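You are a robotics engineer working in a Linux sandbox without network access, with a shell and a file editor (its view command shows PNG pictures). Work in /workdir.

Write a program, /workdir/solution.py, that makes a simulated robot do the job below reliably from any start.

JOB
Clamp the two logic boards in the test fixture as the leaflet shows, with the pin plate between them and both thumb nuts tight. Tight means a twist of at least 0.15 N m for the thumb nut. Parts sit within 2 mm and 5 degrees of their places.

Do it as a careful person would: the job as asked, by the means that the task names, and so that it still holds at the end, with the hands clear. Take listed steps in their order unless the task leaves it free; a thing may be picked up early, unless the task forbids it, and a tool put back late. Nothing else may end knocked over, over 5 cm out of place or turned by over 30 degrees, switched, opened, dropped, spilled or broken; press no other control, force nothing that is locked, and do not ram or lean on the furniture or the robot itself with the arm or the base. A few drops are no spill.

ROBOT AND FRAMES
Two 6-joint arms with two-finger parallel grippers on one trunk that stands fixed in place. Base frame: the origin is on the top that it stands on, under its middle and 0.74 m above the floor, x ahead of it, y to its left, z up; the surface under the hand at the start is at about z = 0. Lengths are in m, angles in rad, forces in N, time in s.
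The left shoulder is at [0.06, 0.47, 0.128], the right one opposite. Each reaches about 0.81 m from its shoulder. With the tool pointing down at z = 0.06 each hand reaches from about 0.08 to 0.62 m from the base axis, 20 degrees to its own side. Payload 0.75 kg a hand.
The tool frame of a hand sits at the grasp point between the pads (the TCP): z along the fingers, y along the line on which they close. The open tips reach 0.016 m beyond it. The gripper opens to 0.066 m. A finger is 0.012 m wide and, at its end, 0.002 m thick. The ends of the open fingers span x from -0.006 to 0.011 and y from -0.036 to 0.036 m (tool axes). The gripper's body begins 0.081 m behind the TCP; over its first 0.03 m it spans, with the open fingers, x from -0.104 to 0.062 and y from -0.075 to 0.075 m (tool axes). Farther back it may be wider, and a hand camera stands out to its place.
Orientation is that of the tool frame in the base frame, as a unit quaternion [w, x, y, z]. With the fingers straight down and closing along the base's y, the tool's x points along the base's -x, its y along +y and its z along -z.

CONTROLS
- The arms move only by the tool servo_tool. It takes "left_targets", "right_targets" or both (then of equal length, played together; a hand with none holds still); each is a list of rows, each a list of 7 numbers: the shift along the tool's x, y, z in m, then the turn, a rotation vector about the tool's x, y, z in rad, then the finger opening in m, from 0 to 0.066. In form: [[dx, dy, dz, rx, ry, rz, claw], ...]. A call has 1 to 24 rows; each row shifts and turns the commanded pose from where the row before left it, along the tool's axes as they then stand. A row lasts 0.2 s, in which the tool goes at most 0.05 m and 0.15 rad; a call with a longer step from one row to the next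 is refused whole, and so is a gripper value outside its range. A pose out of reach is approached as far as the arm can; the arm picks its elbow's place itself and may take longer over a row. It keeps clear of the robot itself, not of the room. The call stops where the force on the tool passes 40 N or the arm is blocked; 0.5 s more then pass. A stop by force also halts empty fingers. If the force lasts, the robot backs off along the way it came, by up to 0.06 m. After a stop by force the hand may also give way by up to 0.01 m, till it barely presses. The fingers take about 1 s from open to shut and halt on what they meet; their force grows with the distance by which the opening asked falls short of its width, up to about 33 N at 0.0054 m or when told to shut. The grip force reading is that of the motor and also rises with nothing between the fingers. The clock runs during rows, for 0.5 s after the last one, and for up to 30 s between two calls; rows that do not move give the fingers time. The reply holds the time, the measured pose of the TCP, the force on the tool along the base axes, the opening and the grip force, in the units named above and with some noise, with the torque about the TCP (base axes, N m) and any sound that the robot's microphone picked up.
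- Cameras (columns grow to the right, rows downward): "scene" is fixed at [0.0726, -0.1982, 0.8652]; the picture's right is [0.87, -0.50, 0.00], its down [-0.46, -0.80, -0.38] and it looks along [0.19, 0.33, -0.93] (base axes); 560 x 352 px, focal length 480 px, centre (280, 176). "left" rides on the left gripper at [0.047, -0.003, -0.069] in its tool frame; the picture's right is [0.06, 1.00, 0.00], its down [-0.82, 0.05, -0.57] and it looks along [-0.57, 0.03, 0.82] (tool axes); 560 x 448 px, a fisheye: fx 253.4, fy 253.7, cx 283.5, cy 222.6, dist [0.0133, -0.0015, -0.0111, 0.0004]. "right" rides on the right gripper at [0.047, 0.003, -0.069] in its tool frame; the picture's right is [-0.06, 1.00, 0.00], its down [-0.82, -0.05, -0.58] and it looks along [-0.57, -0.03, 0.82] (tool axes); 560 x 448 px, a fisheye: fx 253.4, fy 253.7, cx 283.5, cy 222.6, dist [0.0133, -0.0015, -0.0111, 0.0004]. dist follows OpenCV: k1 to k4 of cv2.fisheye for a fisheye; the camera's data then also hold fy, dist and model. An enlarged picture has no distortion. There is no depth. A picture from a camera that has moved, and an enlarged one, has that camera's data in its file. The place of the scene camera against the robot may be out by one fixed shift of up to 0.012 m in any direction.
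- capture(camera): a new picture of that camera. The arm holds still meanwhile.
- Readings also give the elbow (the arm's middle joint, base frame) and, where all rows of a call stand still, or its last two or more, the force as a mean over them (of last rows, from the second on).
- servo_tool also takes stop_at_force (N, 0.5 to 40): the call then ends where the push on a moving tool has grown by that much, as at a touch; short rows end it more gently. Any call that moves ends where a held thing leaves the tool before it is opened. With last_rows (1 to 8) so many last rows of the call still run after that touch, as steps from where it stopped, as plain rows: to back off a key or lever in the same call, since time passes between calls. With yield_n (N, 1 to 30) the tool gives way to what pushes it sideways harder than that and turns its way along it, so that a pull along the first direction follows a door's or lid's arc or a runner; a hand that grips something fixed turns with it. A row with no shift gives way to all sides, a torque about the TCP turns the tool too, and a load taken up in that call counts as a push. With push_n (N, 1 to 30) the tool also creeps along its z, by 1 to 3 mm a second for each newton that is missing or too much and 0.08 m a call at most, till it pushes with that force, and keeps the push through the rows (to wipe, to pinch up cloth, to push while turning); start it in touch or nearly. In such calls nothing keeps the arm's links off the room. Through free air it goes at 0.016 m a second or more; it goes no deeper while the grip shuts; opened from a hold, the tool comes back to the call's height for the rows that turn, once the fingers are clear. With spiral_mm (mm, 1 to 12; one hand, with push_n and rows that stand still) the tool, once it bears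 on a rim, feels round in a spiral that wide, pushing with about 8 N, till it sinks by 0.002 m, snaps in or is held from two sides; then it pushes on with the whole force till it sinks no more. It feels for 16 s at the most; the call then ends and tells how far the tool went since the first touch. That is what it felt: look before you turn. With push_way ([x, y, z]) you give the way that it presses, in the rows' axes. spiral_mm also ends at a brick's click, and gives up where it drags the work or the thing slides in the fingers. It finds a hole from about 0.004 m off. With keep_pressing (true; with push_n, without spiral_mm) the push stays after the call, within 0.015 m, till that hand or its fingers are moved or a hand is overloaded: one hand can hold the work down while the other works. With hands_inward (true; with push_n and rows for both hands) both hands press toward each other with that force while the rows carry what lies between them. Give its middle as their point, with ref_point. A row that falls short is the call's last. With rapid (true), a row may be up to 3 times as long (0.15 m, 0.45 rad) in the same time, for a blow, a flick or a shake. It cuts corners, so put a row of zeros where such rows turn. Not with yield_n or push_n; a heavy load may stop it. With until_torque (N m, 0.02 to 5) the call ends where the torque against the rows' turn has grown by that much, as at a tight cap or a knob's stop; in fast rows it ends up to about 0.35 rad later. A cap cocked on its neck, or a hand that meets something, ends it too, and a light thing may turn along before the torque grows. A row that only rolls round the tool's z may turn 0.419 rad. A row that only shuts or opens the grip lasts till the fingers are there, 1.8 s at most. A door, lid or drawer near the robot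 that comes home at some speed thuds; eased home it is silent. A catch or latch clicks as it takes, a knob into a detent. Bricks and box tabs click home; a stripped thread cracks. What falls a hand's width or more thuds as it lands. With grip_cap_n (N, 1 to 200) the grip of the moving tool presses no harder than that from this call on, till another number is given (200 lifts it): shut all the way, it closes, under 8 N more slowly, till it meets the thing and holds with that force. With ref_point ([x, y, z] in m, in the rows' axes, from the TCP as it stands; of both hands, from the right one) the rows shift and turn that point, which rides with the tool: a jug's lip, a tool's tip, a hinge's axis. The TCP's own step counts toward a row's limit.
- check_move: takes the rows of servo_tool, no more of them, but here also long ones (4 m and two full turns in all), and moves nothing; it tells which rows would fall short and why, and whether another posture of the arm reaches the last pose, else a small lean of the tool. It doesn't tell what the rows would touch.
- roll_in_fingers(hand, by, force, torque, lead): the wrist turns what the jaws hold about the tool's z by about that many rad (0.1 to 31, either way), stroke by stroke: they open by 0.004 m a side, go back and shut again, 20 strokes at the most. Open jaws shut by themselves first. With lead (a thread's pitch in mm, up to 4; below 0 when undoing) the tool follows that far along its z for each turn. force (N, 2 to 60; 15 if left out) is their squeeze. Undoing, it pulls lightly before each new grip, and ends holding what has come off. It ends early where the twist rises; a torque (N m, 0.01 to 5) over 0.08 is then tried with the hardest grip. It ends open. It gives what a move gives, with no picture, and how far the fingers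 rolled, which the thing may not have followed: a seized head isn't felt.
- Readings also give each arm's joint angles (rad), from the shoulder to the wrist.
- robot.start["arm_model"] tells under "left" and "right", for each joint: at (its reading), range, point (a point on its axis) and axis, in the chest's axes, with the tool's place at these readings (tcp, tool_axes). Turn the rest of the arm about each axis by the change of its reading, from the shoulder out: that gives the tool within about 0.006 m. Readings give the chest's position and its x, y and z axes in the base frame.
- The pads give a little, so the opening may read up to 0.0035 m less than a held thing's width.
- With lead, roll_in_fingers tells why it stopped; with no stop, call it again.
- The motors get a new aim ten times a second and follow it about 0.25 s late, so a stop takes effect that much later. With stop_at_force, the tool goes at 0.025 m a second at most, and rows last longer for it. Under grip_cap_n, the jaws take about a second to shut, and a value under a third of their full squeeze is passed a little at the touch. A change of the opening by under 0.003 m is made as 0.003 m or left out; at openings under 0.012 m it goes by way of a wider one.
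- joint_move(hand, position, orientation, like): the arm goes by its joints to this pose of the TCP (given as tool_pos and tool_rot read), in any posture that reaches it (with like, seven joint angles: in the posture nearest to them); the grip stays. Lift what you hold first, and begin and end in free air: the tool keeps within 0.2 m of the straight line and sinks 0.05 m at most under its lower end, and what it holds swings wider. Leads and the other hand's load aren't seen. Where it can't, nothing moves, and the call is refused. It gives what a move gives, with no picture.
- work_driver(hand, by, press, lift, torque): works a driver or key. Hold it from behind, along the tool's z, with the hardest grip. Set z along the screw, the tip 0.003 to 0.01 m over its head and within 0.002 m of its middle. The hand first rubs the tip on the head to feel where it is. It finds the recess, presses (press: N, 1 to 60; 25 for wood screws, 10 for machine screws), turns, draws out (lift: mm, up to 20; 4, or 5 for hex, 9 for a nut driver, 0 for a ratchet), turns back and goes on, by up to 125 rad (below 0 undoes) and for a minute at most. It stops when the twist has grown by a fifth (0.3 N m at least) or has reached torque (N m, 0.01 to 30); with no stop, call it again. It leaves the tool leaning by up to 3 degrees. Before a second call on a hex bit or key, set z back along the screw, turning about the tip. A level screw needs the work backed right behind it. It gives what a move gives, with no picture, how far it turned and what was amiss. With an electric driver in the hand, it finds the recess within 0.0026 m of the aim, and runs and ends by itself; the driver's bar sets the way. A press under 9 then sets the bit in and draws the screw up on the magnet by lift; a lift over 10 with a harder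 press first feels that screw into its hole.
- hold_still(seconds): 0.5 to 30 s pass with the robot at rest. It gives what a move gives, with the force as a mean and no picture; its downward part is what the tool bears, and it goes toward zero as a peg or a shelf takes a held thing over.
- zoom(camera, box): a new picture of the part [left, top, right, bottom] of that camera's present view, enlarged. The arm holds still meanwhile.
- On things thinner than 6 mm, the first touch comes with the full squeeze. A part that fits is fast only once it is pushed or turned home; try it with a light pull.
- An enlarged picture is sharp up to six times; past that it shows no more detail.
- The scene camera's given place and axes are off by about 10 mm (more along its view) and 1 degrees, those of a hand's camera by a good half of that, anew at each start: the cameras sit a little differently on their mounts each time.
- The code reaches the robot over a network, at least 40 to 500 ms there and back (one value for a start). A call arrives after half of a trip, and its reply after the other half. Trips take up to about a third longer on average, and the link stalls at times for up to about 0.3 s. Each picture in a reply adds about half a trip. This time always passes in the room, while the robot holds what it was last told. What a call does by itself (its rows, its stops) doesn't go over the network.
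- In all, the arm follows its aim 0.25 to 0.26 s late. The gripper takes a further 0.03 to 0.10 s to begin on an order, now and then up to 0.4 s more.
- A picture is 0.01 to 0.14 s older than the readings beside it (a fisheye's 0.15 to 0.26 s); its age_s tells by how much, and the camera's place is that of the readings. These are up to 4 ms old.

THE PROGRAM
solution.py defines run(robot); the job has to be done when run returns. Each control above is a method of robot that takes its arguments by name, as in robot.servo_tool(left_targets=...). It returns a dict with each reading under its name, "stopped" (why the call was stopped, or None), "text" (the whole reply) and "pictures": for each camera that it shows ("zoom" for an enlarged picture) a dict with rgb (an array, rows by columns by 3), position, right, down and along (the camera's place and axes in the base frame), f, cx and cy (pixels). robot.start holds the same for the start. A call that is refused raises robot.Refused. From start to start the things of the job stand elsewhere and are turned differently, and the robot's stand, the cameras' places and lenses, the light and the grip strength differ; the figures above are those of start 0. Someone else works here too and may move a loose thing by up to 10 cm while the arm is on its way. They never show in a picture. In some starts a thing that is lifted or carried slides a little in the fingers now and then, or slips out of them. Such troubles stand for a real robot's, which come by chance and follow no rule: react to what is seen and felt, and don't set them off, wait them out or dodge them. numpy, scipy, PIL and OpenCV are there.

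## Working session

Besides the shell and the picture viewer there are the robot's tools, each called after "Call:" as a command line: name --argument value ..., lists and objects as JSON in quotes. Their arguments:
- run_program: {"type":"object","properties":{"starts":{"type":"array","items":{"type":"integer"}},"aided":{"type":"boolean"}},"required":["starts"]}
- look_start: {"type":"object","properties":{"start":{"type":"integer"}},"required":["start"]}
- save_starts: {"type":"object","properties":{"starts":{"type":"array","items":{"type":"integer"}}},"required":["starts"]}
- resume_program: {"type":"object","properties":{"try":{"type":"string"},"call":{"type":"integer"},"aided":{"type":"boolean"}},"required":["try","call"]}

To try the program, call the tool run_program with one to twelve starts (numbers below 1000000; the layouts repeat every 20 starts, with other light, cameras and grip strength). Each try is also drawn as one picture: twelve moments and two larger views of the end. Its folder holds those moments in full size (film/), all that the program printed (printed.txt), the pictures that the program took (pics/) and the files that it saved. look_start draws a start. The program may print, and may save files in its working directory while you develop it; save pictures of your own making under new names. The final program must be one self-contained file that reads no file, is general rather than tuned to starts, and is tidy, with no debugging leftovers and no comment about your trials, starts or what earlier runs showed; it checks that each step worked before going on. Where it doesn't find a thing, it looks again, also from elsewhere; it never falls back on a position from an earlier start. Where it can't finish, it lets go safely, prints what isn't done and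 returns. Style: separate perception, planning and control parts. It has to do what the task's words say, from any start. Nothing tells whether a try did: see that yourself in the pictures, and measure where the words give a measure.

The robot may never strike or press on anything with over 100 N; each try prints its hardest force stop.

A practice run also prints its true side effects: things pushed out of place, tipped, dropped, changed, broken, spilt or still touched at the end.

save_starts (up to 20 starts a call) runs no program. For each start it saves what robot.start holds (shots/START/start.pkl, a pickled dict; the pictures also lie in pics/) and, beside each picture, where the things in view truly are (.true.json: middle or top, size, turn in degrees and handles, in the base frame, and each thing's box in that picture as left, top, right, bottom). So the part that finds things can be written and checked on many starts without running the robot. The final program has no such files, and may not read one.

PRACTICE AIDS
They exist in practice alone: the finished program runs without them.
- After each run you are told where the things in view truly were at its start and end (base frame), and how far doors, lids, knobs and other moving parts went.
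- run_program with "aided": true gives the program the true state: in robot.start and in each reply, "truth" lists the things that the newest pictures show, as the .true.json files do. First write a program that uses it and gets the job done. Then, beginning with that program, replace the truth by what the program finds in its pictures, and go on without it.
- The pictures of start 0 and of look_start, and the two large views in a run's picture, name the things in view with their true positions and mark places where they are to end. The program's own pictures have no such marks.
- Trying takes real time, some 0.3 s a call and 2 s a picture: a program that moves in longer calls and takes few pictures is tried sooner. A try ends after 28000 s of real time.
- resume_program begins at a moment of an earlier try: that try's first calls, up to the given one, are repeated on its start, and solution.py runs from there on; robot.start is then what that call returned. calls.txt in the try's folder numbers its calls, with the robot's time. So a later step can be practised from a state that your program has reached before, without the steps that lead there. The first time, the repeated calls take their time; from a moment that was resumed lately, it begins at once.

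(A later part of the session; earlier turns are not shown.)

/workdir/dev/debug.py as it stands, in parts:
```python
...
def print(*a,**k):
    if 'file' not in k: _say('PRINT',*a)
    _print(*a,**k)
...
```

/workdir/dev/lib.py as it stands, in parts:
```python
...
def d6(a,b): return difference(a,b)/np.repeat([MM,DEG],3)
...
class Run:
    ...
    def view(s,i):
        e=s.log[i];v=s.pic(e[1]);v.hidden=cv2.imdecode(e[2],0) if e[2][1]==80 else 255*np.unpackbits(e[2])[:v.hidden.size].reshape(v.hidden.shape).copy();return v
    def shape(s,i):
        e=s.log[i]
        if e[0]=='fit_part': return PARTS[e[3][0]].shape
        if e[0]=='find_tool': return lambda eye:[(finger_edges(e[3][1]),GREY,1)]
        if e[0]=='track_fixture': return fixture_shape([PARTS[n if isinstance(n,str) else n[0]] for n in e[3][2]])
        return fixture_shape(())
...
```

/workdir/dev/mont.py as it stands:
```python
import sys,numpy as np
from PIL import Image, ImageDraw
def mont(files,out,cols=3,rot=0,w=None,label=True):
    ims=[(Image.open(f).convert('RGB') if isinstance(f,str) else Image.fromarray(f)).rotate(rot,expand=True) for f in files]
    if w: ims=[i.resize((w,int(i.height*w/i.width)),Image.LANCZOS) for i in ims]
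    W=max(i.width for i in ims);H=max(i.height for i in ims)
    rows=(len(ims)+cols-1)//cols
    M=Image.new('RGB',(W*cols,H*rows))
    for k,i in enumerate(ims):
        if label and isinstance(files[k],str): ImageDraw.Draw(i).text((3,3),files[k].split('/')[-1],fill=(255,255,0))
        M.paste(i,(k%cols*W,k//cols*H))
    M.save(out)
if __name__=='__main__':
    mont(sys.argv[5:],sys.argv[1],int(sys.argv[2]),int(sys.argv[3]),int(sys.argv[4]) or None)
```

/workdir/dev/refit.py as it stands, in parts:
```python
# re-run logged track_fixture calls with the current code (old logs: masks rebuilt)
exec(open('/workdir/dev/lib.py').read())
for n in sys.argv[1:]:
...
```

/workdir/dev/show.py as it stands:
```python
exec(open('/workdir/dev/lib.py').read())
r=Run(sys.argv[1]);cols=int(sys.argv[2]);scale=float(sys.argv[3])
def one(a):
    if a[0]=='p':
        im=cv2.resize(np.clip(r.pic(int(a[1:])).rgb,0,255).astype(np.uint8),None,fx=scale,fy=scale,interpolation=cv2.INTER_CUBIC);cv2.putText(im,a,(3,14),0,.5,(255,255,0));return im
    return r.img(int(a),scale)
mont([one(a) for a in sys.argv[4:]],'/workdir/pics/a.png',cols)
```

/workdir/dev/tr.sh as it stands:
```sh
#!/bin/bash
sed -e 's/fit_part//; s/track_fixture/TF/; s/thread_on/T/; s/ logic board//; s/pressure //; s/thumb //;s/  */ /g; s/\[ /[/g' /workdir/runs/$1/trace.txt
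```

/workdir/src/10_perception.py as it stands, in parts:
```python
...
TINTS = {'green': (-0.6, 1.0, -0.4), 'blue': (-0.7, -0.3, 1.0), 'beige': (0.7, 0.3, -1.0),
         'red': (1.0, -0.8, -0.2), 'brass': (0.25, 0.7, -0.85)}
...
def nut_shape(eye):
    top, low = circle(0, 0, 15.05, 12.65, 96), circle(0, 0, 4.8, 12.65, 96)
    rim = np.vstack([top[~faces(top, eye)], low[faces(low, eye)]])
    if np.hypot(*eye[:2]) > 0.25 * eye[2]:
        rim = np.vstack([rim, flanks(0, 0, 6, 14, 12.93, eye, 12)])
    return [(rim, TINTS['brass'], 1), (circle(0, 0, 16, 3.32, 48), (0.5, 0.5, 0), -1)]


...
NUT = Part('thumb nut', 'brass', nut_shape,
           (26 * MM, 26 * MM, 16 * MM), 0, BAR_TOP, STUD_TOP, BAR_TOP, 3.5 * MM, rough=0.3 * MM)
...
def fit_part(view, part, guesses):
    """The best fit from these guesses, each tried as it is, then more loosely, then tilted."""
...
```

Call:
run_program --starts '[11,12,13,16,17]'

```text
start 11: the program ran to its end; ended at 786 s after 525 calls; force stops 0; side effects: none; picture: runs/024_start11/film.png
truly, at the start (base frame, m): green logic board middle [0.185, 0.175, 0.016], turned -104.0 degrees; pin plate middle [0.172, -0.12, 0.017], turned -69.0 degrees; blue logic board middle [0.272, -0.125, 0.016], turned -12.0 degrees; pressure bar middle [0.27, 0.195, 0.018], turned -81.0 degrees; thumb nut middle [0.29, 0.078, 0.014], turned -30.0 degrees; thumb nut middle [0.277, 0.0, 0.014], turned 91.0 degrees; test fixture leaflet middle [0.49, -0.047, 0.133], turned -87.0 degrees; test fixture middle [0.205, 0.025, 0.035], turned -90.0 degrees; grey job board middle [0.23, 0.025, 0.007], turned -90.0 degrees; pencil middle [0.553, -0.369, 0.089], turned -29.0 degrees; marker pen middle [0.583, -0.368,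 0.072], turned 17.0 degrees; pen middle [0.605, -0.371, 0.075], turned -152.0 degrees; tissue box middle [0.55, 0.555, 0.085], turned -82.0 degrees; pen pot middle [0.581, -0.384, 0.049], turned -90.0 degrees; pen middle [0.58, -0.412, 0.075], turned 91.0 degrees; pencil middle [0.608, -0.4, 0.089], turned 150.0 degrees
truly, at the end (base frame, m): pin plate middle [0.205, 0.025, 0.041], turned -90.0 degrees; blue logic board middle [0.204, 0.025, 0.045], turned -90.0 degrees; pressure bar middle [0.205, 0.025, 0.051], turned -90.0 degrees; thumb nut middle [0.205, 0.077, 0.063], turned 139.0 degrees; thumb nut middle [0.204, -0.027, 0.063], turned -170.0 degrees; pencil middle [0.553, -0.369, 0.089], turned -29.0 degrees; pen middle [0.556, -0.4, 0.075], turned 29.0 degrees; marker pen middle [0.583, -0.368, 0.072], turned 17.0 degrees; pen middle [0.58, -0.412, 0.075], turned 91.0 degrees; pencil middle [0.608, -0.4, 0.089], turned 150.0 degrees; pen pot middle [0.581, -0.384, 0.049], turned -90.0 degrees; duct tape middle [0.55, -0.51, 0.024], turned -90.0 degrees; tissue box middle [0.55, 0.555, 0.085], turned -82.0 degrees; test fixture leaflet middle [0.49, -0.047, 0.133], turned -87.0 degrees; test fixture middle [0.205, 0.025, 0.035], turned -90.0 degrees; grey job board middle [0.23, 0.025, 0.007], turned -90.0 degrees
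thumb nut: lost sight of the thumb nut
Done: the boards are clamped and both thumb nuts are tight.

start 12: the program ran to its end; ended at 656 s after 572 calls; force stops 0; side effects: none; picture: runs/024_start12/film.png
truly, at the start (base frame, m): green logic board middle [0.185, 0.125, 0.016], turned -104.0 degrees; pin plate middle [0.172, -0.17, 0.017], turned -69.0 degrees; blue logic board middle [0.272, -0.175, 0.016], turned -12.0 degrees; pressure bar middle [0.27, 0.145, 0.018], turned -81.0 degrees; thumb nut middle [0.29, 0.021, 0.014], turned -92.0 degrees; thumb nut middle [0.3, -0.06, 0.014], turned 90.0 degrees; test fixture leaflet middle [0.483, -0.113, 0.133], turned -87.0 degrees; grey job board middle [0.23, -0.025, 0.007], turned -90.0 degrees; test fixture middle [0.205, -0.025, 0.035], turned -90.0 degrees; pen middle [0.556, -0.45, 0.075], turned 29.0 degrees; pen pot middle [0.581, -0.434, 0.049], turned -90.0 degrees; pen middle [0.58, -0.462, 0.075], turned 91.0 degrees; duct tape middle [0.55, -0.56, 0.024], turned -90.0 degrees
truly, at the end (base frame, m): green logic board middle [0.204, -0.027, 0.036], turned -90.0 degrees; pin plate middle [0.204, -0.027, 0.041], turned -90.0 degrees; blue logic board middle [0.204, -0.027, 0.045], turned -90.0 degrees; pressure bar middle [0.205, -0.026, 0.051], turned -90.0 degrees; thumb nut middle [0.204, -0.078, 0.063], turned -25.0 degrees; thumb nut middle [0.204, 0.026, 0.063], turned 126.0 degrees; pencil middle [0.553, -0.419, 0.089], turned -29.0 degrees; test fixture leaflet middle [0.483, -0.113, 0.133], turned -87.0 degrees; marker pen middle [0.583, -0.418, 0.072], turned 17.0 degrees; pen middle [0.605, -0.421, 0.075], turned -152.0 degrees; tissue box middle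 [0.55, 0.505, 0.085], turned -82.0 degrees; pencil middle [0.608, -0.45, 0.089], turned 150.0 degrees; pen pot middle [0.581, -0.434, 0.049], turned -90.0 degrees; duct tape middle [0.55, -0.56, 0.024], turned -90.0 degrees; test fixture middle [0.204, -0.026, 0.035], turned -90.0 degrees; grey job board middle [0.23, -0.025, 0.007], turned -90.0 degrees
Done: the boards are clamped and both thumb nuts are tight.

start 13: the program ran to its end; ended at 692 s after 507 calls; force stops 0; side effects: none; picture: runs/024_start13/film.png
truly, at the start (base frame, m): green logic board middle [0.185, 0.175, 0.016], turned -104.0 degrees; pin plate middle [0.172, -0.12, 0.017], turned -69.0 degrees; blue logic board middle [0.272, -0.125, 0.016], turned -12.0 degrees; pressure bar middle [0.27, 0.195, 0.018], turned -81.0 degrees; thumb nut middle [0.3, 0.06, 0.014], turned 90.0 degrees; thumb nut middle [0.316, 0.001, 0.014], turned -115.0 degrees; test fixture leaflet middle [0.486, 0.057, 0.133], turned -94.0 degrees; test fixture middle [0.205, 0.025, 0.035], turned -90.0 degrees; grey job board middle [0.23, 0.025, 0.007], turned -90.0 degrees
truly, at the end (base frame, m): pin plate middle [0.205, 0.025, 0.041], turned -90.0 degrees; blue logic board middle [0.204, 0.025, 0.045], turned -90.0 degrees; pressure bar middle [0.204, 0.025, 0.051], turned -90.0 degrees; thumb nut middle [0.204, 0.077, 0.063], turned -63.0 degrees; thumb nut middle [0.315, 0.079, 0.014], turned -118.0 degrees; pencil middle [0.553, -0.369, 0.089], turned -29.0 degrees; pen middle [0.556, -0.4, 0.075], turned 29.0 degrees; marker pen middle [0.583, -0.368, 0.072], turned 17.0 degrees; pen middle [0.579, -0.413, 0.075], turned 91.0 degrees; pen middle [0.605, -0.371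, 0.075], turned -152.0 degrees; pencil middle [0.608, -0.4, 0.089], turned 150.0 degrees; pen pot middle [0.581, -0.385, 0.049], turned -90.0 degrees; test fixture leaflet middle [0.486, 0.057, 0.133], turned -94.0 degrees; duct tape middle [0.55, -0.51, 0.024], turned -90.0 degrees; tissue box middle [0.55, 0.555, 0.085], turned -82.0 degrees; test fixture middle [0.204, 0.025, 0.035], turned -90.0 degrees
thumb nut: lost sight of the thumb nut
thumb nut: lost sight of the fixture
thumb nut: lost sight of the fixture
thumb nut: lost sight of the fixture
thumb nut: lost sight of the thumb nut
thumb nut: lost sight of the thumb nut
thumb nut: lost sight of the fixture
Gave up: the thumb nut would not go on. Not done: thumb nut

start 16: the program ran to its end; ended at 640 s after 547 calls; force stops 0; side effects: none; picture: runs/024_start16/film.png
truly, at the start (base frame, m): green logic board middle [0.185, 0.125, 0.016], turned -104.0 degrees; pin plate middle [0.172, -0.17, 0.017], turned -69.0 degrees; blue logic board middle [0.272, -0.175, 0.016], turned -12.0 degrees; pressure bar middle [0.27, 0.145, 0.018], turned -81.0 degrees; thumb nut middle [0.3, 0.01, 0.014], turned 90.0 degrees; thumb nut middle [0.3, -0.06, 0.014], turned 90.0 degrees; test fixture middle [0.205, -0.025, 0.035], turned -90.0 degrees; grey job board middle [0.23, -0.025, 0.007], turned -90.0 degrees; test fixture leaflet middle [0.494, 0.07, 0.133], turned -87.0 degrees; pencil middle [0.553, -0.419, 0.089], turned -29.0 degrees; pen middle [0.556, -0.45, 0.075], turned 29.0 degrees; pen pot middle [0.581, -0.435, 0.049], turned -90.0 degrees; pen middle [0.579, -0.463, 0.075], turned 91.0 degrees
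truly, at the end (base frame, m): pin plate middle [0.203, -0.025, 0.041], turned -91.0 degrees; blue logic board middle [0.203, -0.025, 0.045], turned -91.0 degrees; pressure bar middle [0.203, -0.025, 0.051], turned -91.0 degrees; thumb nut middle [0.204, 0.027, 0.063], turned -93.0 degrees; thumb nut middle [0.203, -0.077, 0.063], turned 121.0 degrees; pencil middle [0.553, -0.419, 0.089], turned -29.0 degrees; marker pen middle [0.583, -0.418, 0.072], turned 17.0 degrees; pen middle [0.605, -0.421, 0.075], turned -152.0 degrees; tissue box middle [0.55, 0.505, 0.085], turned -82.0 degrees; pen pot middle [0.581, -0.435, 0.049], turned -90.0 degrees; test fixture leaflet middle [0.494, 0.07, 0.133], turned -87.0 degrees; duct tape middle [0.55, -0.56, 0.024], turned -90.0 degrees; test fixture middle [0.203, -0.025, 0.035], turned -91.0 degrees; grey job board middle [0.23, -0.025, 0.007], turned -90.0 degrees
thumb nut: lost sight of the thumb nut
Done: the boards are clamped and both thumb nuts are tight.

start 17: the program ran to its end; ended at 320 s after 218 calls; force stops 0; side effects: none; picture: runs/024_start17/film.png
truly, at the start (base frame, m): green logic board middle [0.235, 0.175, 0.016], turned -104.0 degrees; pin plate middle [0.222, -0.12, 0.017], turned -69.0 degrees; blue logic board middle [0.322, -0.125, 0.016], turned -12.0 degrees; pressure bar middle [0.32, 0.195, 0.018], turned -81.0 degrees; thumb nut middle [0.35, 0.06, 0.014], turned 90.0 degrees; thumb nut middle [0.337, -0.025, 0.014], turned 129.0 degrees; test fixture middle [0.255, 0.025, 0.035], turned -90.0 degrees; test fixture leaflet middle [0.543, -0.015, 0.133], turned -84.0 degrees; grey job board middle [0.28, 0.025, 0.007], turned -90.0 degrees; pencil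 middle [0.603, -0.369, 0.089], turned -29.0 degrees; pen middle [0.606, -0.4, 0.075], turned 29.0 degrees; marker pen middle [0.633, -0.368, 0.072], turned 17.0 degrees; pen middle [0.655, -0.371, 0.075], turned -152.0 degrees
truly, at the end (base frame, m): green logic board middle [0.255, 0.025, 0.036], turned -90.0 degrees; pin plate middle [0.223, -0.119, 0.017], turned -69.0 degrees; blue logic board middle [0.322, -0.125, 0.016], turned -12.0 degrees; pressure bar middle [0.32, 0.195, 0.018], turned -81.0 degrees; thumb nut middle [0.35, 0.06, 0.014], turned 90.0 degrees; thumb nut middle [0.337, -0.025, 0.014], turned 129.0 degrees; pencil middle [0.603, -0.369, 0.089], turned -29.0 degrees; pen middle [0.606, -0.4, 0.075], turned 29.0 degrees; marker pen middle [0.633, -0.368, 0.072], turned 17.0 degrees; pen middle [0.629, -0.413, 0.075], turned 91.0 degrees; pen middle [0.655, -0.371, 0.075], turned -152.0 degrees; pencil middle [0.658, -0.4, 0.089], turned 150.0 degrees; pen pot middle [0.631, -0.385, 0.049], turned -90.0 degrees; duct tape middle [0.6, -0.51, 0.024], turned -90.0 degrees; test fixture middle [0.255, 0.025, 0.035], turned -90.0 degrees; tissue box middle [0.6, 0.555, 0.085], turned -82.0 degrees
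pin plate: lost sight of the fixture
pin plate: lost sight of the fixture
pin plate: lost sight of the fixture
pin plate: lost sight of the fixture
pin plate: lost sight of the fixture
pin plate: lost sight of the fixture
pin plate: lost sight of the fixture
Gave up: the pin plate would not go on. Not done: pin plate, blue logic board, pressure bar, thumb nut, thumb nut
```

```bash
cd /workdir && dev/tr.sh 024_start17 | grep -n -E "PRINT|TF|==|acquire" | head -70 | cut -c1-220
```

```text
3: #1 pic4@6 run/run/run/survey:acquire_fixture [-6.4 2.2 7. -0.2 -2.6 179.6] n=240 share=0.94
13: #10 pic10@13 run/run/run/survey:acquire_fixture [2.2 -0. -0.2 -0. -0.6 -0.3] n=215 share=0.97
17: #12 pic13@18 run/run/run/survey:acquire_fixture [-0.9 22.9 -24.5 -8.9 2.4 -14.3] n=65 share=0.26
18: #13 pic14@19 run/run/run/survey:acquire_fixture [-2.8 -0.9 4.8 1.2 0.9 -0.2] n=238 share=0.94
21: #15 pic16@22 run/run/run/survey:acquire_fixture [-2.7 0.7 1. 0.3 0.1 -0.9] n=200 share=0.93
38: #21 pic21@36 T/sight:TF [0.1 0.1 0.2 0. -0.2 -0.1] n=128 share=0.98
39: == green in fixture [-0.5 -0.7 62.1] tilt [0.2 0.1] yaw 0.2 | fixture [256.9 25.9 7.2] -88.5 lean [-0.9 1.5 0. ] | in hand [4.4 -0. 10.8]
43: #23 pic23@40 T/sight:TF [-0.2 -0.4 -0.2 -0. 0.1 -0.1] n=151 share=0.99
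44: == green in fixture [-0.2 0.7 49.9] tilt [-0. 0.1] yaw 0.2 | fixture [256.6 26. 7. ] -88.5 lean [-0.9 1.5 0. ] | in hand [4.4 -0. 10.8]
47: #25 pic25@43 T/sight:TF [0.1 0. 0.1 0.1 -0.1 -0. ] n=141 share=0.99
48: == green in fixture [0.3 0.2 42.7] tilt [-0.1 0. ] yaw 0.3 | fixture [256.6 26. 7.1] -88.5 lean [-0.9 1.5 0. ] | in hand [4.2 -0.1 11. ]
51: #27 pic27@46 T/sight:TF [-0. 0.1 -0.2 -0.1 0. -0. ] n=129 share=0.98
52: == green in fixture [-0.4 -0.4 36.8] tilt [0.2 0. ] yaw 0.1 | fixture [256.7 26. 7. ] -88.6 lean [-0.9 1.4 0. ] | in hand [4.2 -0. 11.1]
55: #29 pic29@49 T/sight:TF [0. 0.2 0. 0.1 0. -0. ] n=127 share=0.98
56: == green in fixture [0.3 -0.3 31.5] tilt [0.1 -0. ] yaw 0.0 | fixture [256.8 26. 7. ] -88.6 lean [-0.9 1.6 0. ] | in hand [4.2 -0.1 11.1]
59: #31 pic31@52 T/sight:TF [0. -0.3 0.3 -0. 0.1 0. ] n=125 share=0.98
60: == green in fixture [0.3 -0.3 28.1] tilt [0.1 0. ] yaw 0.0 | fixture [256.6 25.9 7.3] -88.6 lean [-1. 1.5 0. ] | in hand [4.2 -0.1 11.1]
65: #33 pic33@57 run/sight:TF [0.1 -0.1 -0. -0.1 -0.1 0.1] n=207 share=0.99
66: == green in fixture [0.3 -0.3 28. ] tilt [0. -0.1] yaw 0.0 | fixture [256.6 25.9 7.2] -88.4 lean [-0.9 1.4 0. ] | in hand [5.5 -0.2 36.3]
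85: #39 pic38@73 T/sight:TF [0.3 -0.1 -0.7 -0. -0.1 0.2] n=28 share=0.28
86:PRINT pin plate: lost sight of the fixture
96: #42 pic40@82 run/search_fixture:TF [-1. 0.1 -0.9 -0.5 0.4 0.1] n=233 share=0.94
113: #48 pic45@96 T/sight:TF [-0.5 -0.6 1. 0.6 0.3 1.5] n=11 share=0.10
114:PRINT pin plate: lost sight of the fixture
124: #51 pic47@105 run/search_fixture:TF [-1. 0.1 -1. -0.5 0.4 0. ] n=231 share=0.93
141: #57 pic52@119 T/sight:TF [-0.6 -1. 1. 0.4 0.3 1.5] n=12 share=0.11
142:PRINT pin plate: lost sight of the fixture
152: #60 pic54@128 run/search_fixture:TF [-0.9 0.1 -0.8 -0.4 0.4 0. ] n=231 share=0.93
169: #66 pic59@142 T/sight:TF [-0.4 -0.2 1.7 0.3 0.4 0.7] n=9 share=0.08
170:PRINT pin plate: lost sight of the fixture
180: #69 pic61@151 run/search_fixture:TF [-0.9 0.1 -0.9 -0.5 0.4 0. ] n=231 share=0.93
197: #75 pic66@165 T/sight:TF [1.1 -0.3 1.1 -0.7 -1.4 -0. ] n=14 share=0.13
198:PRINT pin plate: lost sight of the fixture
208: #78 pic68@174 run/search_fixture:TF [-0.9 0. -0.8 -0.6 0.4 0.1] n=231 share=0.93
225: #84 pic73@188 T/sight:TF [-0.1 -0.4 2.8 -0.3 -0.1 0.3] n=11 share=0.12
226:PRINT pin plate: lost sight of the fixture
236: #87 pic75@197 run/search_fixture:TF [-1. 0.1 -0.9 -0.5 0.4 0. ] n=232 share=0.94
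253: #93 pic80@211 T/sight:TF [-0.1 -0.5 1.2 0.3 -0.3 0.9] n=11 share=0.10
254:PRINT pin plate: lost sight of the fixture
255:PRINT Gave up: the pin plate would not go on. Not done: pin plate, blue, bar, nut, thumb nut
```

```bash
cd /workdir && dev/tr.sh 024_start13 | grep -n -E "PRINT" | cut -c1-200; dev/tr.sh 024_start13 | grep -B6 "PRINT" | cut -c1-200 | head -80
```

```text
417:PRINT nut: lost sight of the thumb nut
440:PRINT nut: lost sight of the fixture
463:PRINT nut: lost sight of the fixture
488:PRINT nut: lost sight of the fixture
510:PRINT nut: lost sight of the thumb nut
529:PRINT nut: lost sight of the thumb nut
549:PRINT nut: lost sight of the fixture
550:PRINT Gave up: the nut would not go on. Not done: thumb nut
[362] l draw_back/lift step [0. 0. 25.] miss [0.4 -0.1 0.6] F [0.4 0. -1.8] p -2.0 w 37.8
[364] l approach/use/travel step [132.5 253.7 149.3] miss [-2.1 0.7 -0.2] F [-1. 0.3 -2.1] p -2.3 w 37.8
[366] r approach/travel step [-34.2 333.2 -145.1] miss [1. 0.9 0.9] F [-1. -4.5 -0.8] p 0.0 w 65.7
 #106 pic103@367 approach/identify/find_part: nut [-1. -2. -2.5 -7. 4.9 -0.1] n=123 share=0.85
[368] r take/reach/settle step [9.7 -3.4 -66.7] miss [1.1 -0.2 1.1] F [-2.9 -4.5 0.5] p 0.0 w 37.8
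 #107 pic104@369 take/follow: nut [7.9 -0.2 3.6 -3.4 -20.3 -0.6] n=13 share=0.08
PRINT nut: lost sight of the thumb nut
--
 #112 pic110@388 take/follow: nut [0.6 -0.2 1.2 -0.7 -1.2 -0. ] n=101 share=0.88
 -- nut in fixture [-60.1 111.1 14.2] tilt [0.8 0.2] | in hand [1.5 0.4 17.1]
[389] l T/travel/rise step [0. 0. 63.6] miss [-0.1 0.2 0.3] F [0. -0.5 -2.1] p -2.5 w 24.0
[392] l T/travel step [-113.2 -106.8 9.5] miss [-0.5 -0.5 0.6] F [-0.5 3.1 -0.8] p -1.2 w 24.0
 #113 pic111@393 T/sight/follow: nut [0.5 0.4 0.4 1.4 -1.6 -0.3] n=72 share=0.64
 #114 pic112@394 T/sight:TF [-1. 1.3 -0.5 0. 0. -0.3] n=23 share=0.43
PRINT nut: lost sight of the fixture
--
 #119 pic117@413 take/follow: nut [0.4 -0.6 0.4 -0. -0.3 -0. ] n=109 share=0.95
 -- nut in fixture [-55.9 112. 13.4] tilt [0.6 0.5] | in hand [0.3 0.3 17.9]
[414] l T/travel/rise step [0. 0. 63.8] miss [0.3 -0.6 -0.9] F [0.2 -0.9 -2.6] p -3.4 w 23.7
[416] l T/travel step [-111.9 -107. 11.3] miss [0.2 -0.6 -1.9] F [-1.3 4.6 -1.9] p -2.7 w 23.7
 #120 pic118@417 T/sight/follow: nut [-0.1 0.4 -0.2 2.4 -0.2 0. ] n=79 share=0.69
 #121 pic119@418 T/sight:TF [-0.4 0.3 -0.8 0.6 0.6 0. ] n=7 share=0.13
PRINT nut: lost sight of the fixture
--
 #126 pic124@437 take/follow: nut [0.6 -0.4 0.4 0.1 0. 0. ] n=110 share=0.96
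 -- nut in fixture [-55.5 112.1 13.4] tilt [0.4 0.8] | in hand [-0.4 0.1 17.3]
[438] l T/travel/rise step [0. 0. 64.3] miss [-0.5 0.6 -0.6] F [0.3 -1.7 -3.5] p -4.9 w 23.7
[440] l T/travel step [-111.3 -109. 10.5] miss [1.4 0.3 -0.6] F [-0.7 4.5 -0.6] p -2.0 w 23.7
 #127 pic125@441 T/sight/follow: nut [0.1 0.3 -0. 1.9 -0.7 0.4] n=80 share=0.70
 #128 pic126@442 T/sight:TF [-0.1 0.2 -0.5 0. 0.2 -1. ] n=6 share=0.11
PRINT nut: lost sight of the fixture
--
[458] l take/lift step [0. 0. 15.] miss [-0.1 0.3 0.3] F [0.1 0.1 -2.2] p -2.8 w 23.7
 #133 pic131@459 take/follow: nut [0.4 0.2 0.3 -0. -0.3 -0. ] n=104 share=0.91
 -- nut in fixture [-55.6 112.1 14.4] tilt [0.7 0.3] | in hand [0.6 0.3 17.8]
[460] l T/travel/rise step [0. 0. 62.8] miss [-0.3 0.8 -1.2] F [0. -0.5 -1.9] p -2.5 w 23.7
[462] l T/travel step [-111.4 -107.2 11.6] miss [-0.5 -2.7 -0. ] F [-0.2 1.2 -0.4] p -1.0 w 23.7
 #134 pic132@463 T/sight/follow: nut [-0.2 0.4 -0.4 3.1 0.5 0.1] n=68 share=0.59
PRINT nut: lost sight of the thumb nut
--
[476] l take/lift step [0. 0. 15.] miss [-0.4 0. -1.8] F [0.7 -0.3 -2.6] p -2.5 w 23.7
 #137 pic135@477 take/follow: nut [1.2 -0.5 1.2 -0.4 -0.5 0. ] n=107 share=0.94
 -- nut in fixture [-54.8 111.9 12.6] tilt [0.7 0.4] | in hand [0.1 0.3 17.6]
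[478] l T/travel/rise step [0. 0. 64.8] miss [-0.8 1.3 -2. ] F [1.2 -1.4 -3. ] p -2.9 w 23.7
[480] l T/travel step [-110.8 -107.6 12.2] miss [0.5 0.2 0.6] F [-1.3 4.3 -1.3] p -1.2 w 23.7
 #138 pic136@481 T/sight/follow: nut [0.1 0.4 -0.2 2.4 -0.6 0.4] n=63 share=0.55
PRINT nut: lost sight of the thumb nut
--
 #141 pic139@495 take/follow: nut [-0.4 0. 0.4 0.2 0.1 0. ] n=114 share=0.97
 -- nut in fixture [-54.5 110. 13.5] tilt [0.6 0.5] | in hand [-0.3 0.2 18.7]
[496] l T/travel/rise step [0. 0. 62.8] miss [-0.5 0.6 -1.5] F [0.1 0.4 -2. ] p -3.5 w 23.7
[498] l T/travel step [-109.1 -107.7 12.8] miss [0.1 0.5 -1.7] F [-0.4 4.3 -1.7] p -3.2 w 23.7
 #142 pic140@499 T/sight/follow: nut [-0.1 0.4 -0.2 2.4 0.2 0. ] n=72 share=0.62
 #143 pic141@500 T/sight:TF [-0.3 0.9 2.2 -0.1 -0. -1.3] n=5 share=0.09
PRINT nut: lost sight of the fixture
PRINT Gave up: the nut would not go on. Not done: thumb nut
```

```bash
cd /workdir && python3 dev/show.py 024_start17 3 1.0 38 39 48 42 p38 p45 && cp pics/a.png pics/b.png && python3 dev/show.py 024_start13 3 1.0 113 114 121 134 107 p119
```

```text
(no output)
```

View /workdir/pics/b.png

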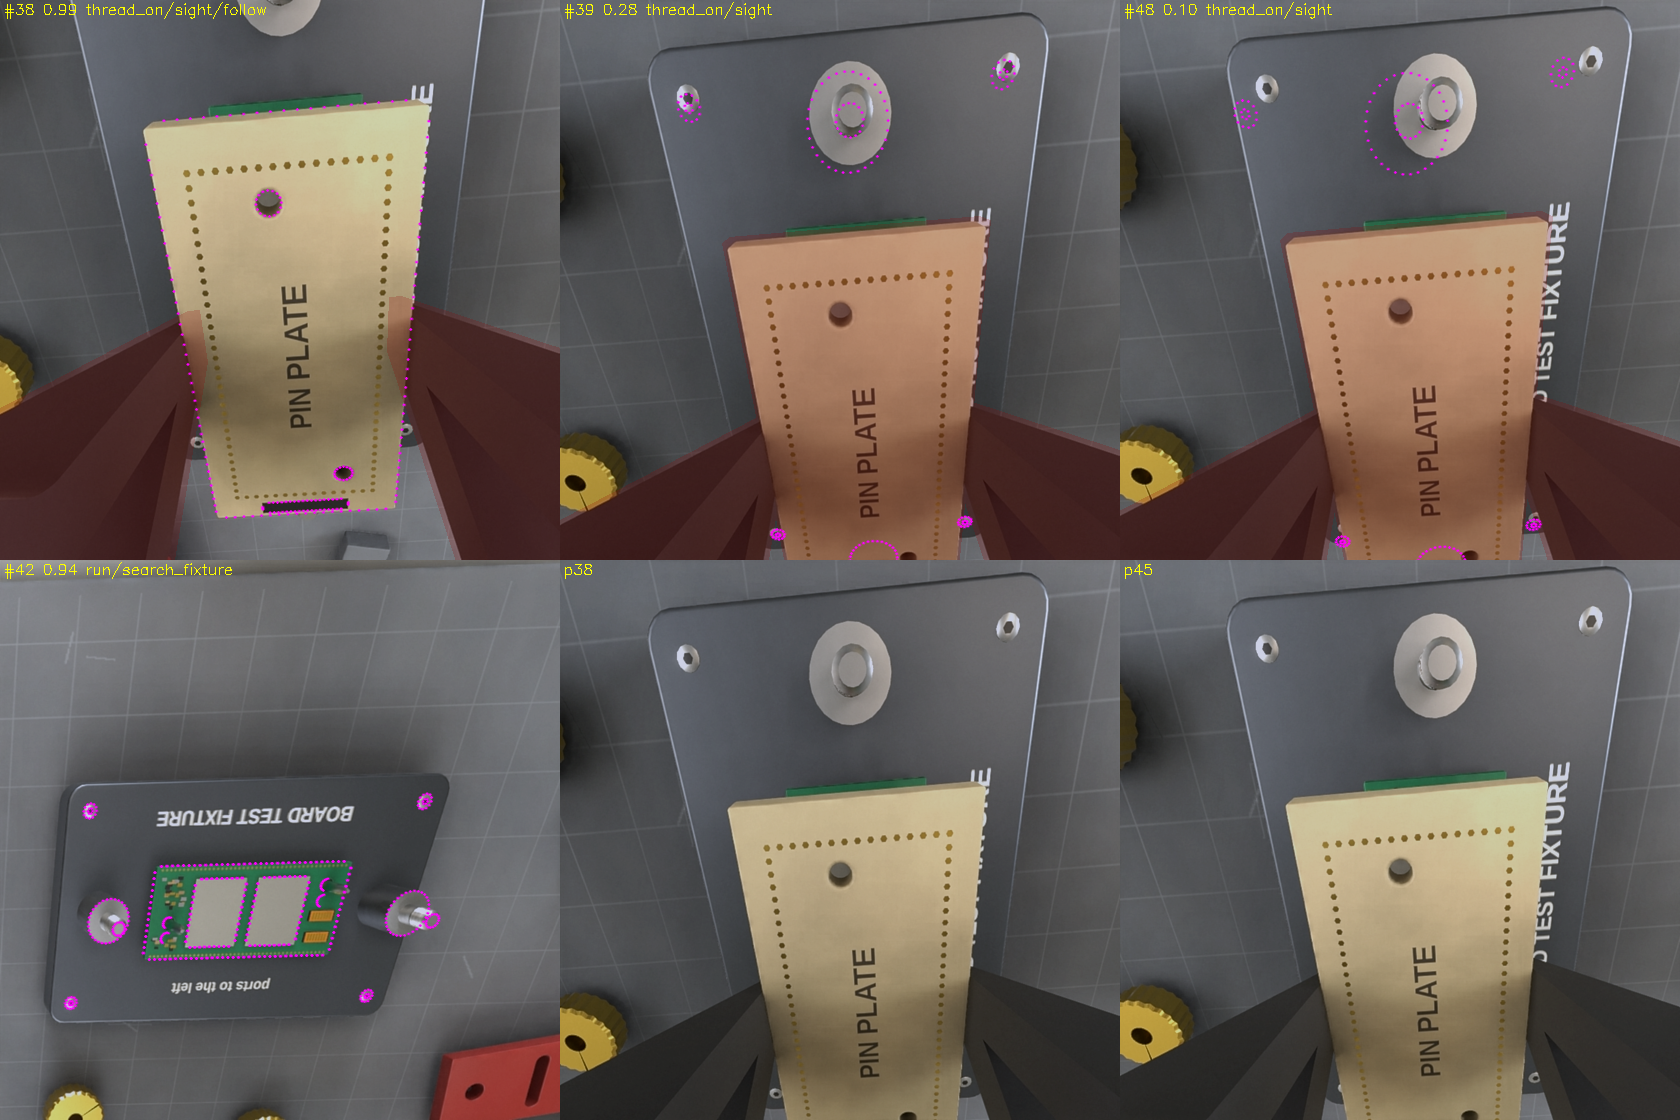

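View /workdir/pics/a.png

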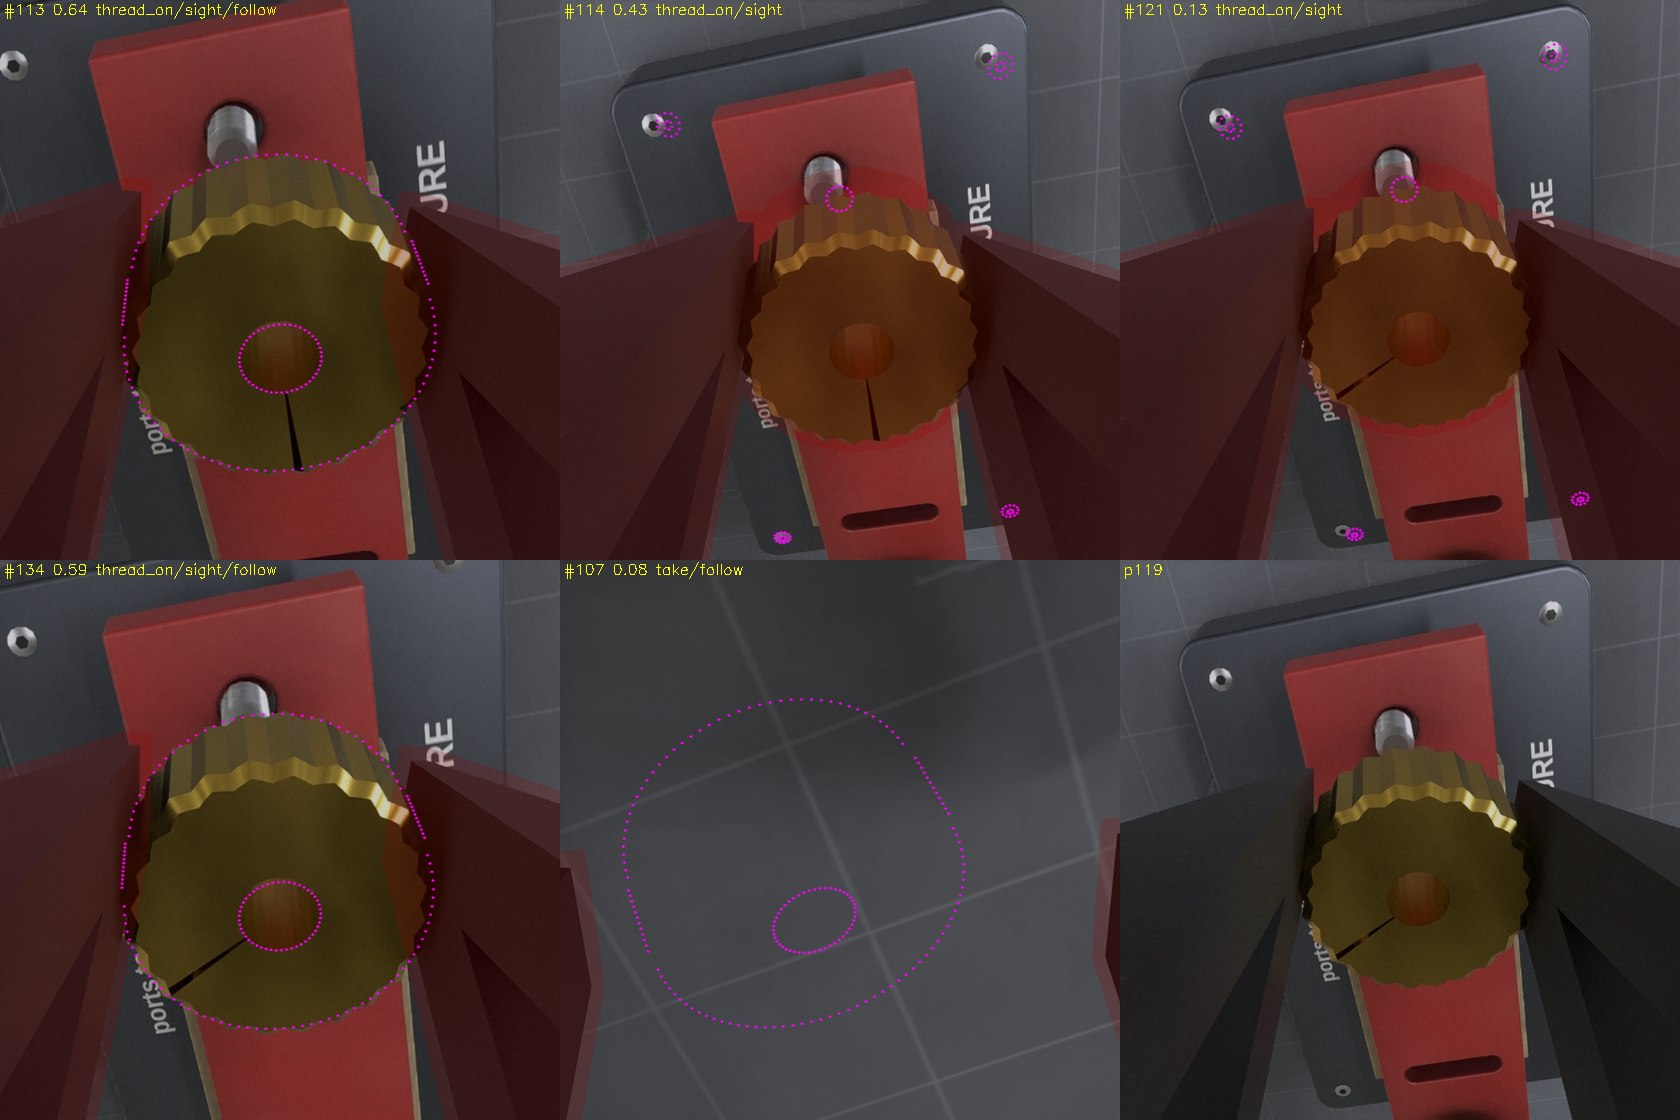

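```bash
cd /workdir && cat > dev/nutstat.py <<'EOF'
exec(open('/workdir/dev/lib.py').read())
import dataclasses
def mk(rimc,holec):
    def shape(eye):
        g=nut_shape(eye);return [(g[0][0],rimc,1),(g[1][0],holec,-1)]
    return dataclasses.replace(NUT,shape=shape)
variants={'old':mk(TINTS['brass'],(.5,.5,0)),'A':mk((0,.9,-.85),(0,1,0)),'B':mk((-.1,1,-.9),(-.3,1,0)),'C':mk((0,.9,-.85),(-.2,1.1,0))}
res={k:[] for k in variants};ids=[];dev={k:[] for k in variants}
for name in sys.argv[1:]:
    r=Run(name)
    for i,e in enumerate(r.log):
        if e[0]=='fit_part' and e[3][0]=='thumb nut':
            v=r.view(i);ids.append((name,i,e[6][-22:]))
            f0=None
            for k,p in variants.items():
                f=fit_part(v,p,e[3][1]);res[k].append(f.share);f0=f0 or f
                dev[k].append(np.linalg.norm(d6(f0.frame,f.frame)[:3]))
A=np.array(list(res.values())).T;D=np.array(list(dev.values())).T
print(len(A));print(np.percentile(A,[2,5,10,25,50],axis=0));print(np.percentile(D,[50,90,98],axis=0))
for j in np.argsort(A.min(1))[:30]: print(ids[j],A[j],D[j])
EOF
time python3 dev/nutstat.py 024_start11 024_start12 024_start13 024_start16 023_start5 023_start6 023_start7 023_start9 023_start10
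```

```text
322
[[0.63 0.74 0.72 0.75]
 [0.77 0.79 0.76 0.79]
 [0.8  0.81 0.79 0.81]
 [0.83 0.85 0.84 0.85]
 [0.88 0.9  0.89 0.9 ]]
[[0.   0.1  0.14 0.1 ]
 [0.   0.32 0.56 0.32]
 [0.   2.85 3.9  3.96]]
('024_start16', 99, 'take/follow') [0.01 0.01 0.   0.  ] [0.   8.25 5.29 5.29]
('024_start11', 97, 'take/follow') [0.06 0.07 0.03 0.06] [0.   4.97 9.75 5.04]
('024_start13', 107, 'take/follow') [0.08 0.1  0.04 0.05] [0.   0.12 7.88 7.91]
('024_start12', 10, 'vey/identify/find_part') [0.44 0.31 0.31 0.32] [ 0.   21.59 21.23 22.75]
('024_start13', 138, 'thread_on/sight/follow') [0.55 0.82 0.84 0.85] [0.   0.28 0.39 0.39]
('024_start13', 134, 'thread_on/sight/follow') [0.59 0.8  0.83 0.79] [0.   0.28 0.41 0.29]
('024_start13', 142, 'thread_on/sight/follow') [0.62 0.81 0.85 0.82] [0.   0.24 0.33 0.24]
('024_start13', 113, 'thread_on/sight/follow') [0.64 0.82 0.81 0.83] [0.   0.37 0.42 0.37]
('023_start6', 101, 'thread_on/sight') [0.67 0.89 0.98 0.96] [0.   0.17 0.25 0.17]
('023_start10', 97, 'tighten/regrip/follow') [0.88 0.68 0.7  0.68] [0.   0.12 0.18 0.04]
('023_start9', 106, 'thread_on/sight') [0.69 0.97 0.99 0.98] [0.   0.04 0.03 0.04]
('024_start13', 120, 'thread_on/sight/follow') [0.69 0.81 0.86 0.83] [0.   0.23 0.35 0.26]
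('024_start13', 127, 'thread_on/sight/follow') [0.7  0.82 0.83 0.82] [0.   0.11 0.2  0.14]
('023_start9', 118, 'run_down/regrip/follow') [0.82 0.76 0.7  0.76] [0.   0.14 0.12 0.13]
('023_start9', 101, 'run_down/regrip/follow') [0.92 0.76 0.71 0.77] [0.   0.14 0.26 0.08]
('023_start10', 81, 'thread_on/sight') [0.72 0.91 1.   0.93] [0.   0.3  0.54 0.32]
('023_start10', 93, 'run_down/regrip/follow') [0.89 0.72 0.73 0.74] [0.   0.09 0.12 0.12]
('024_start13', 105, 'tighten/regrip/follow') [0.81 0.79 0.73 0.79] [0.   0.14 0.37 0.2 ]
('023_start10', 117, 'tighten/regrip/follow') [0.83 0.8  0.73 0.81] [0.   0.07 0.1  0.07]
('023_start6', 118, 'run_down/regrip/follow') [0.82 0.86 0.73 0.85] [0.   0.04 0.11 0.04]
('023_start10', 95, 'run_down/regrip/follow') [0.92 0.74 0.73 0.75] [0.   0.07 0.23 0.29]
('023_start10', 96, 'run_down/regrip/follow') [0.91 0.74 0.73 0.75] [0.   0.34 0.09 0.24]
('023_start5', 81, 'thread_on/sight') [0.74 0.99 1.   0.99] [0.   0.12 0.04 0.15]
('023_start10', 94, 'run_down/regrip/follow') [0.91 0.76 0.76 0.74] [0.   0.19 0.15 0.29]
('023_start10', 116, 'run_down/regrip/follow') [0.8  0.8  0.74 0.79] [0.   0.12 0.18 0.06]
('023_start9', 102, 'tighten/regrip/follow') [0.92 0.79 0.75 0.78] [0.   0.11 0.23 0.18]
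('023_start7', 85, 'take/follow') [0.78 0.75 0.79 0.75] [0.   0.57 0.65 0.64]
('023_start10', 115, 'run_down/regrip/follow') [0.8  0.81 0.76 0.82] [0.   0.13 0.28 0.08]
('023_start9', 120, 'tighten/regrip/follow') [0.81 0.8  0.76 0.8 ] [0.   0.1  0.11 0.06]
('023_start6', 107, 'thread_on/sight') [0.76 0.98 1.   0.99] [0.   0.15 0.16 0.16]
real	0m27.808s
user	0m27.878s
sys	0m0.116s
```

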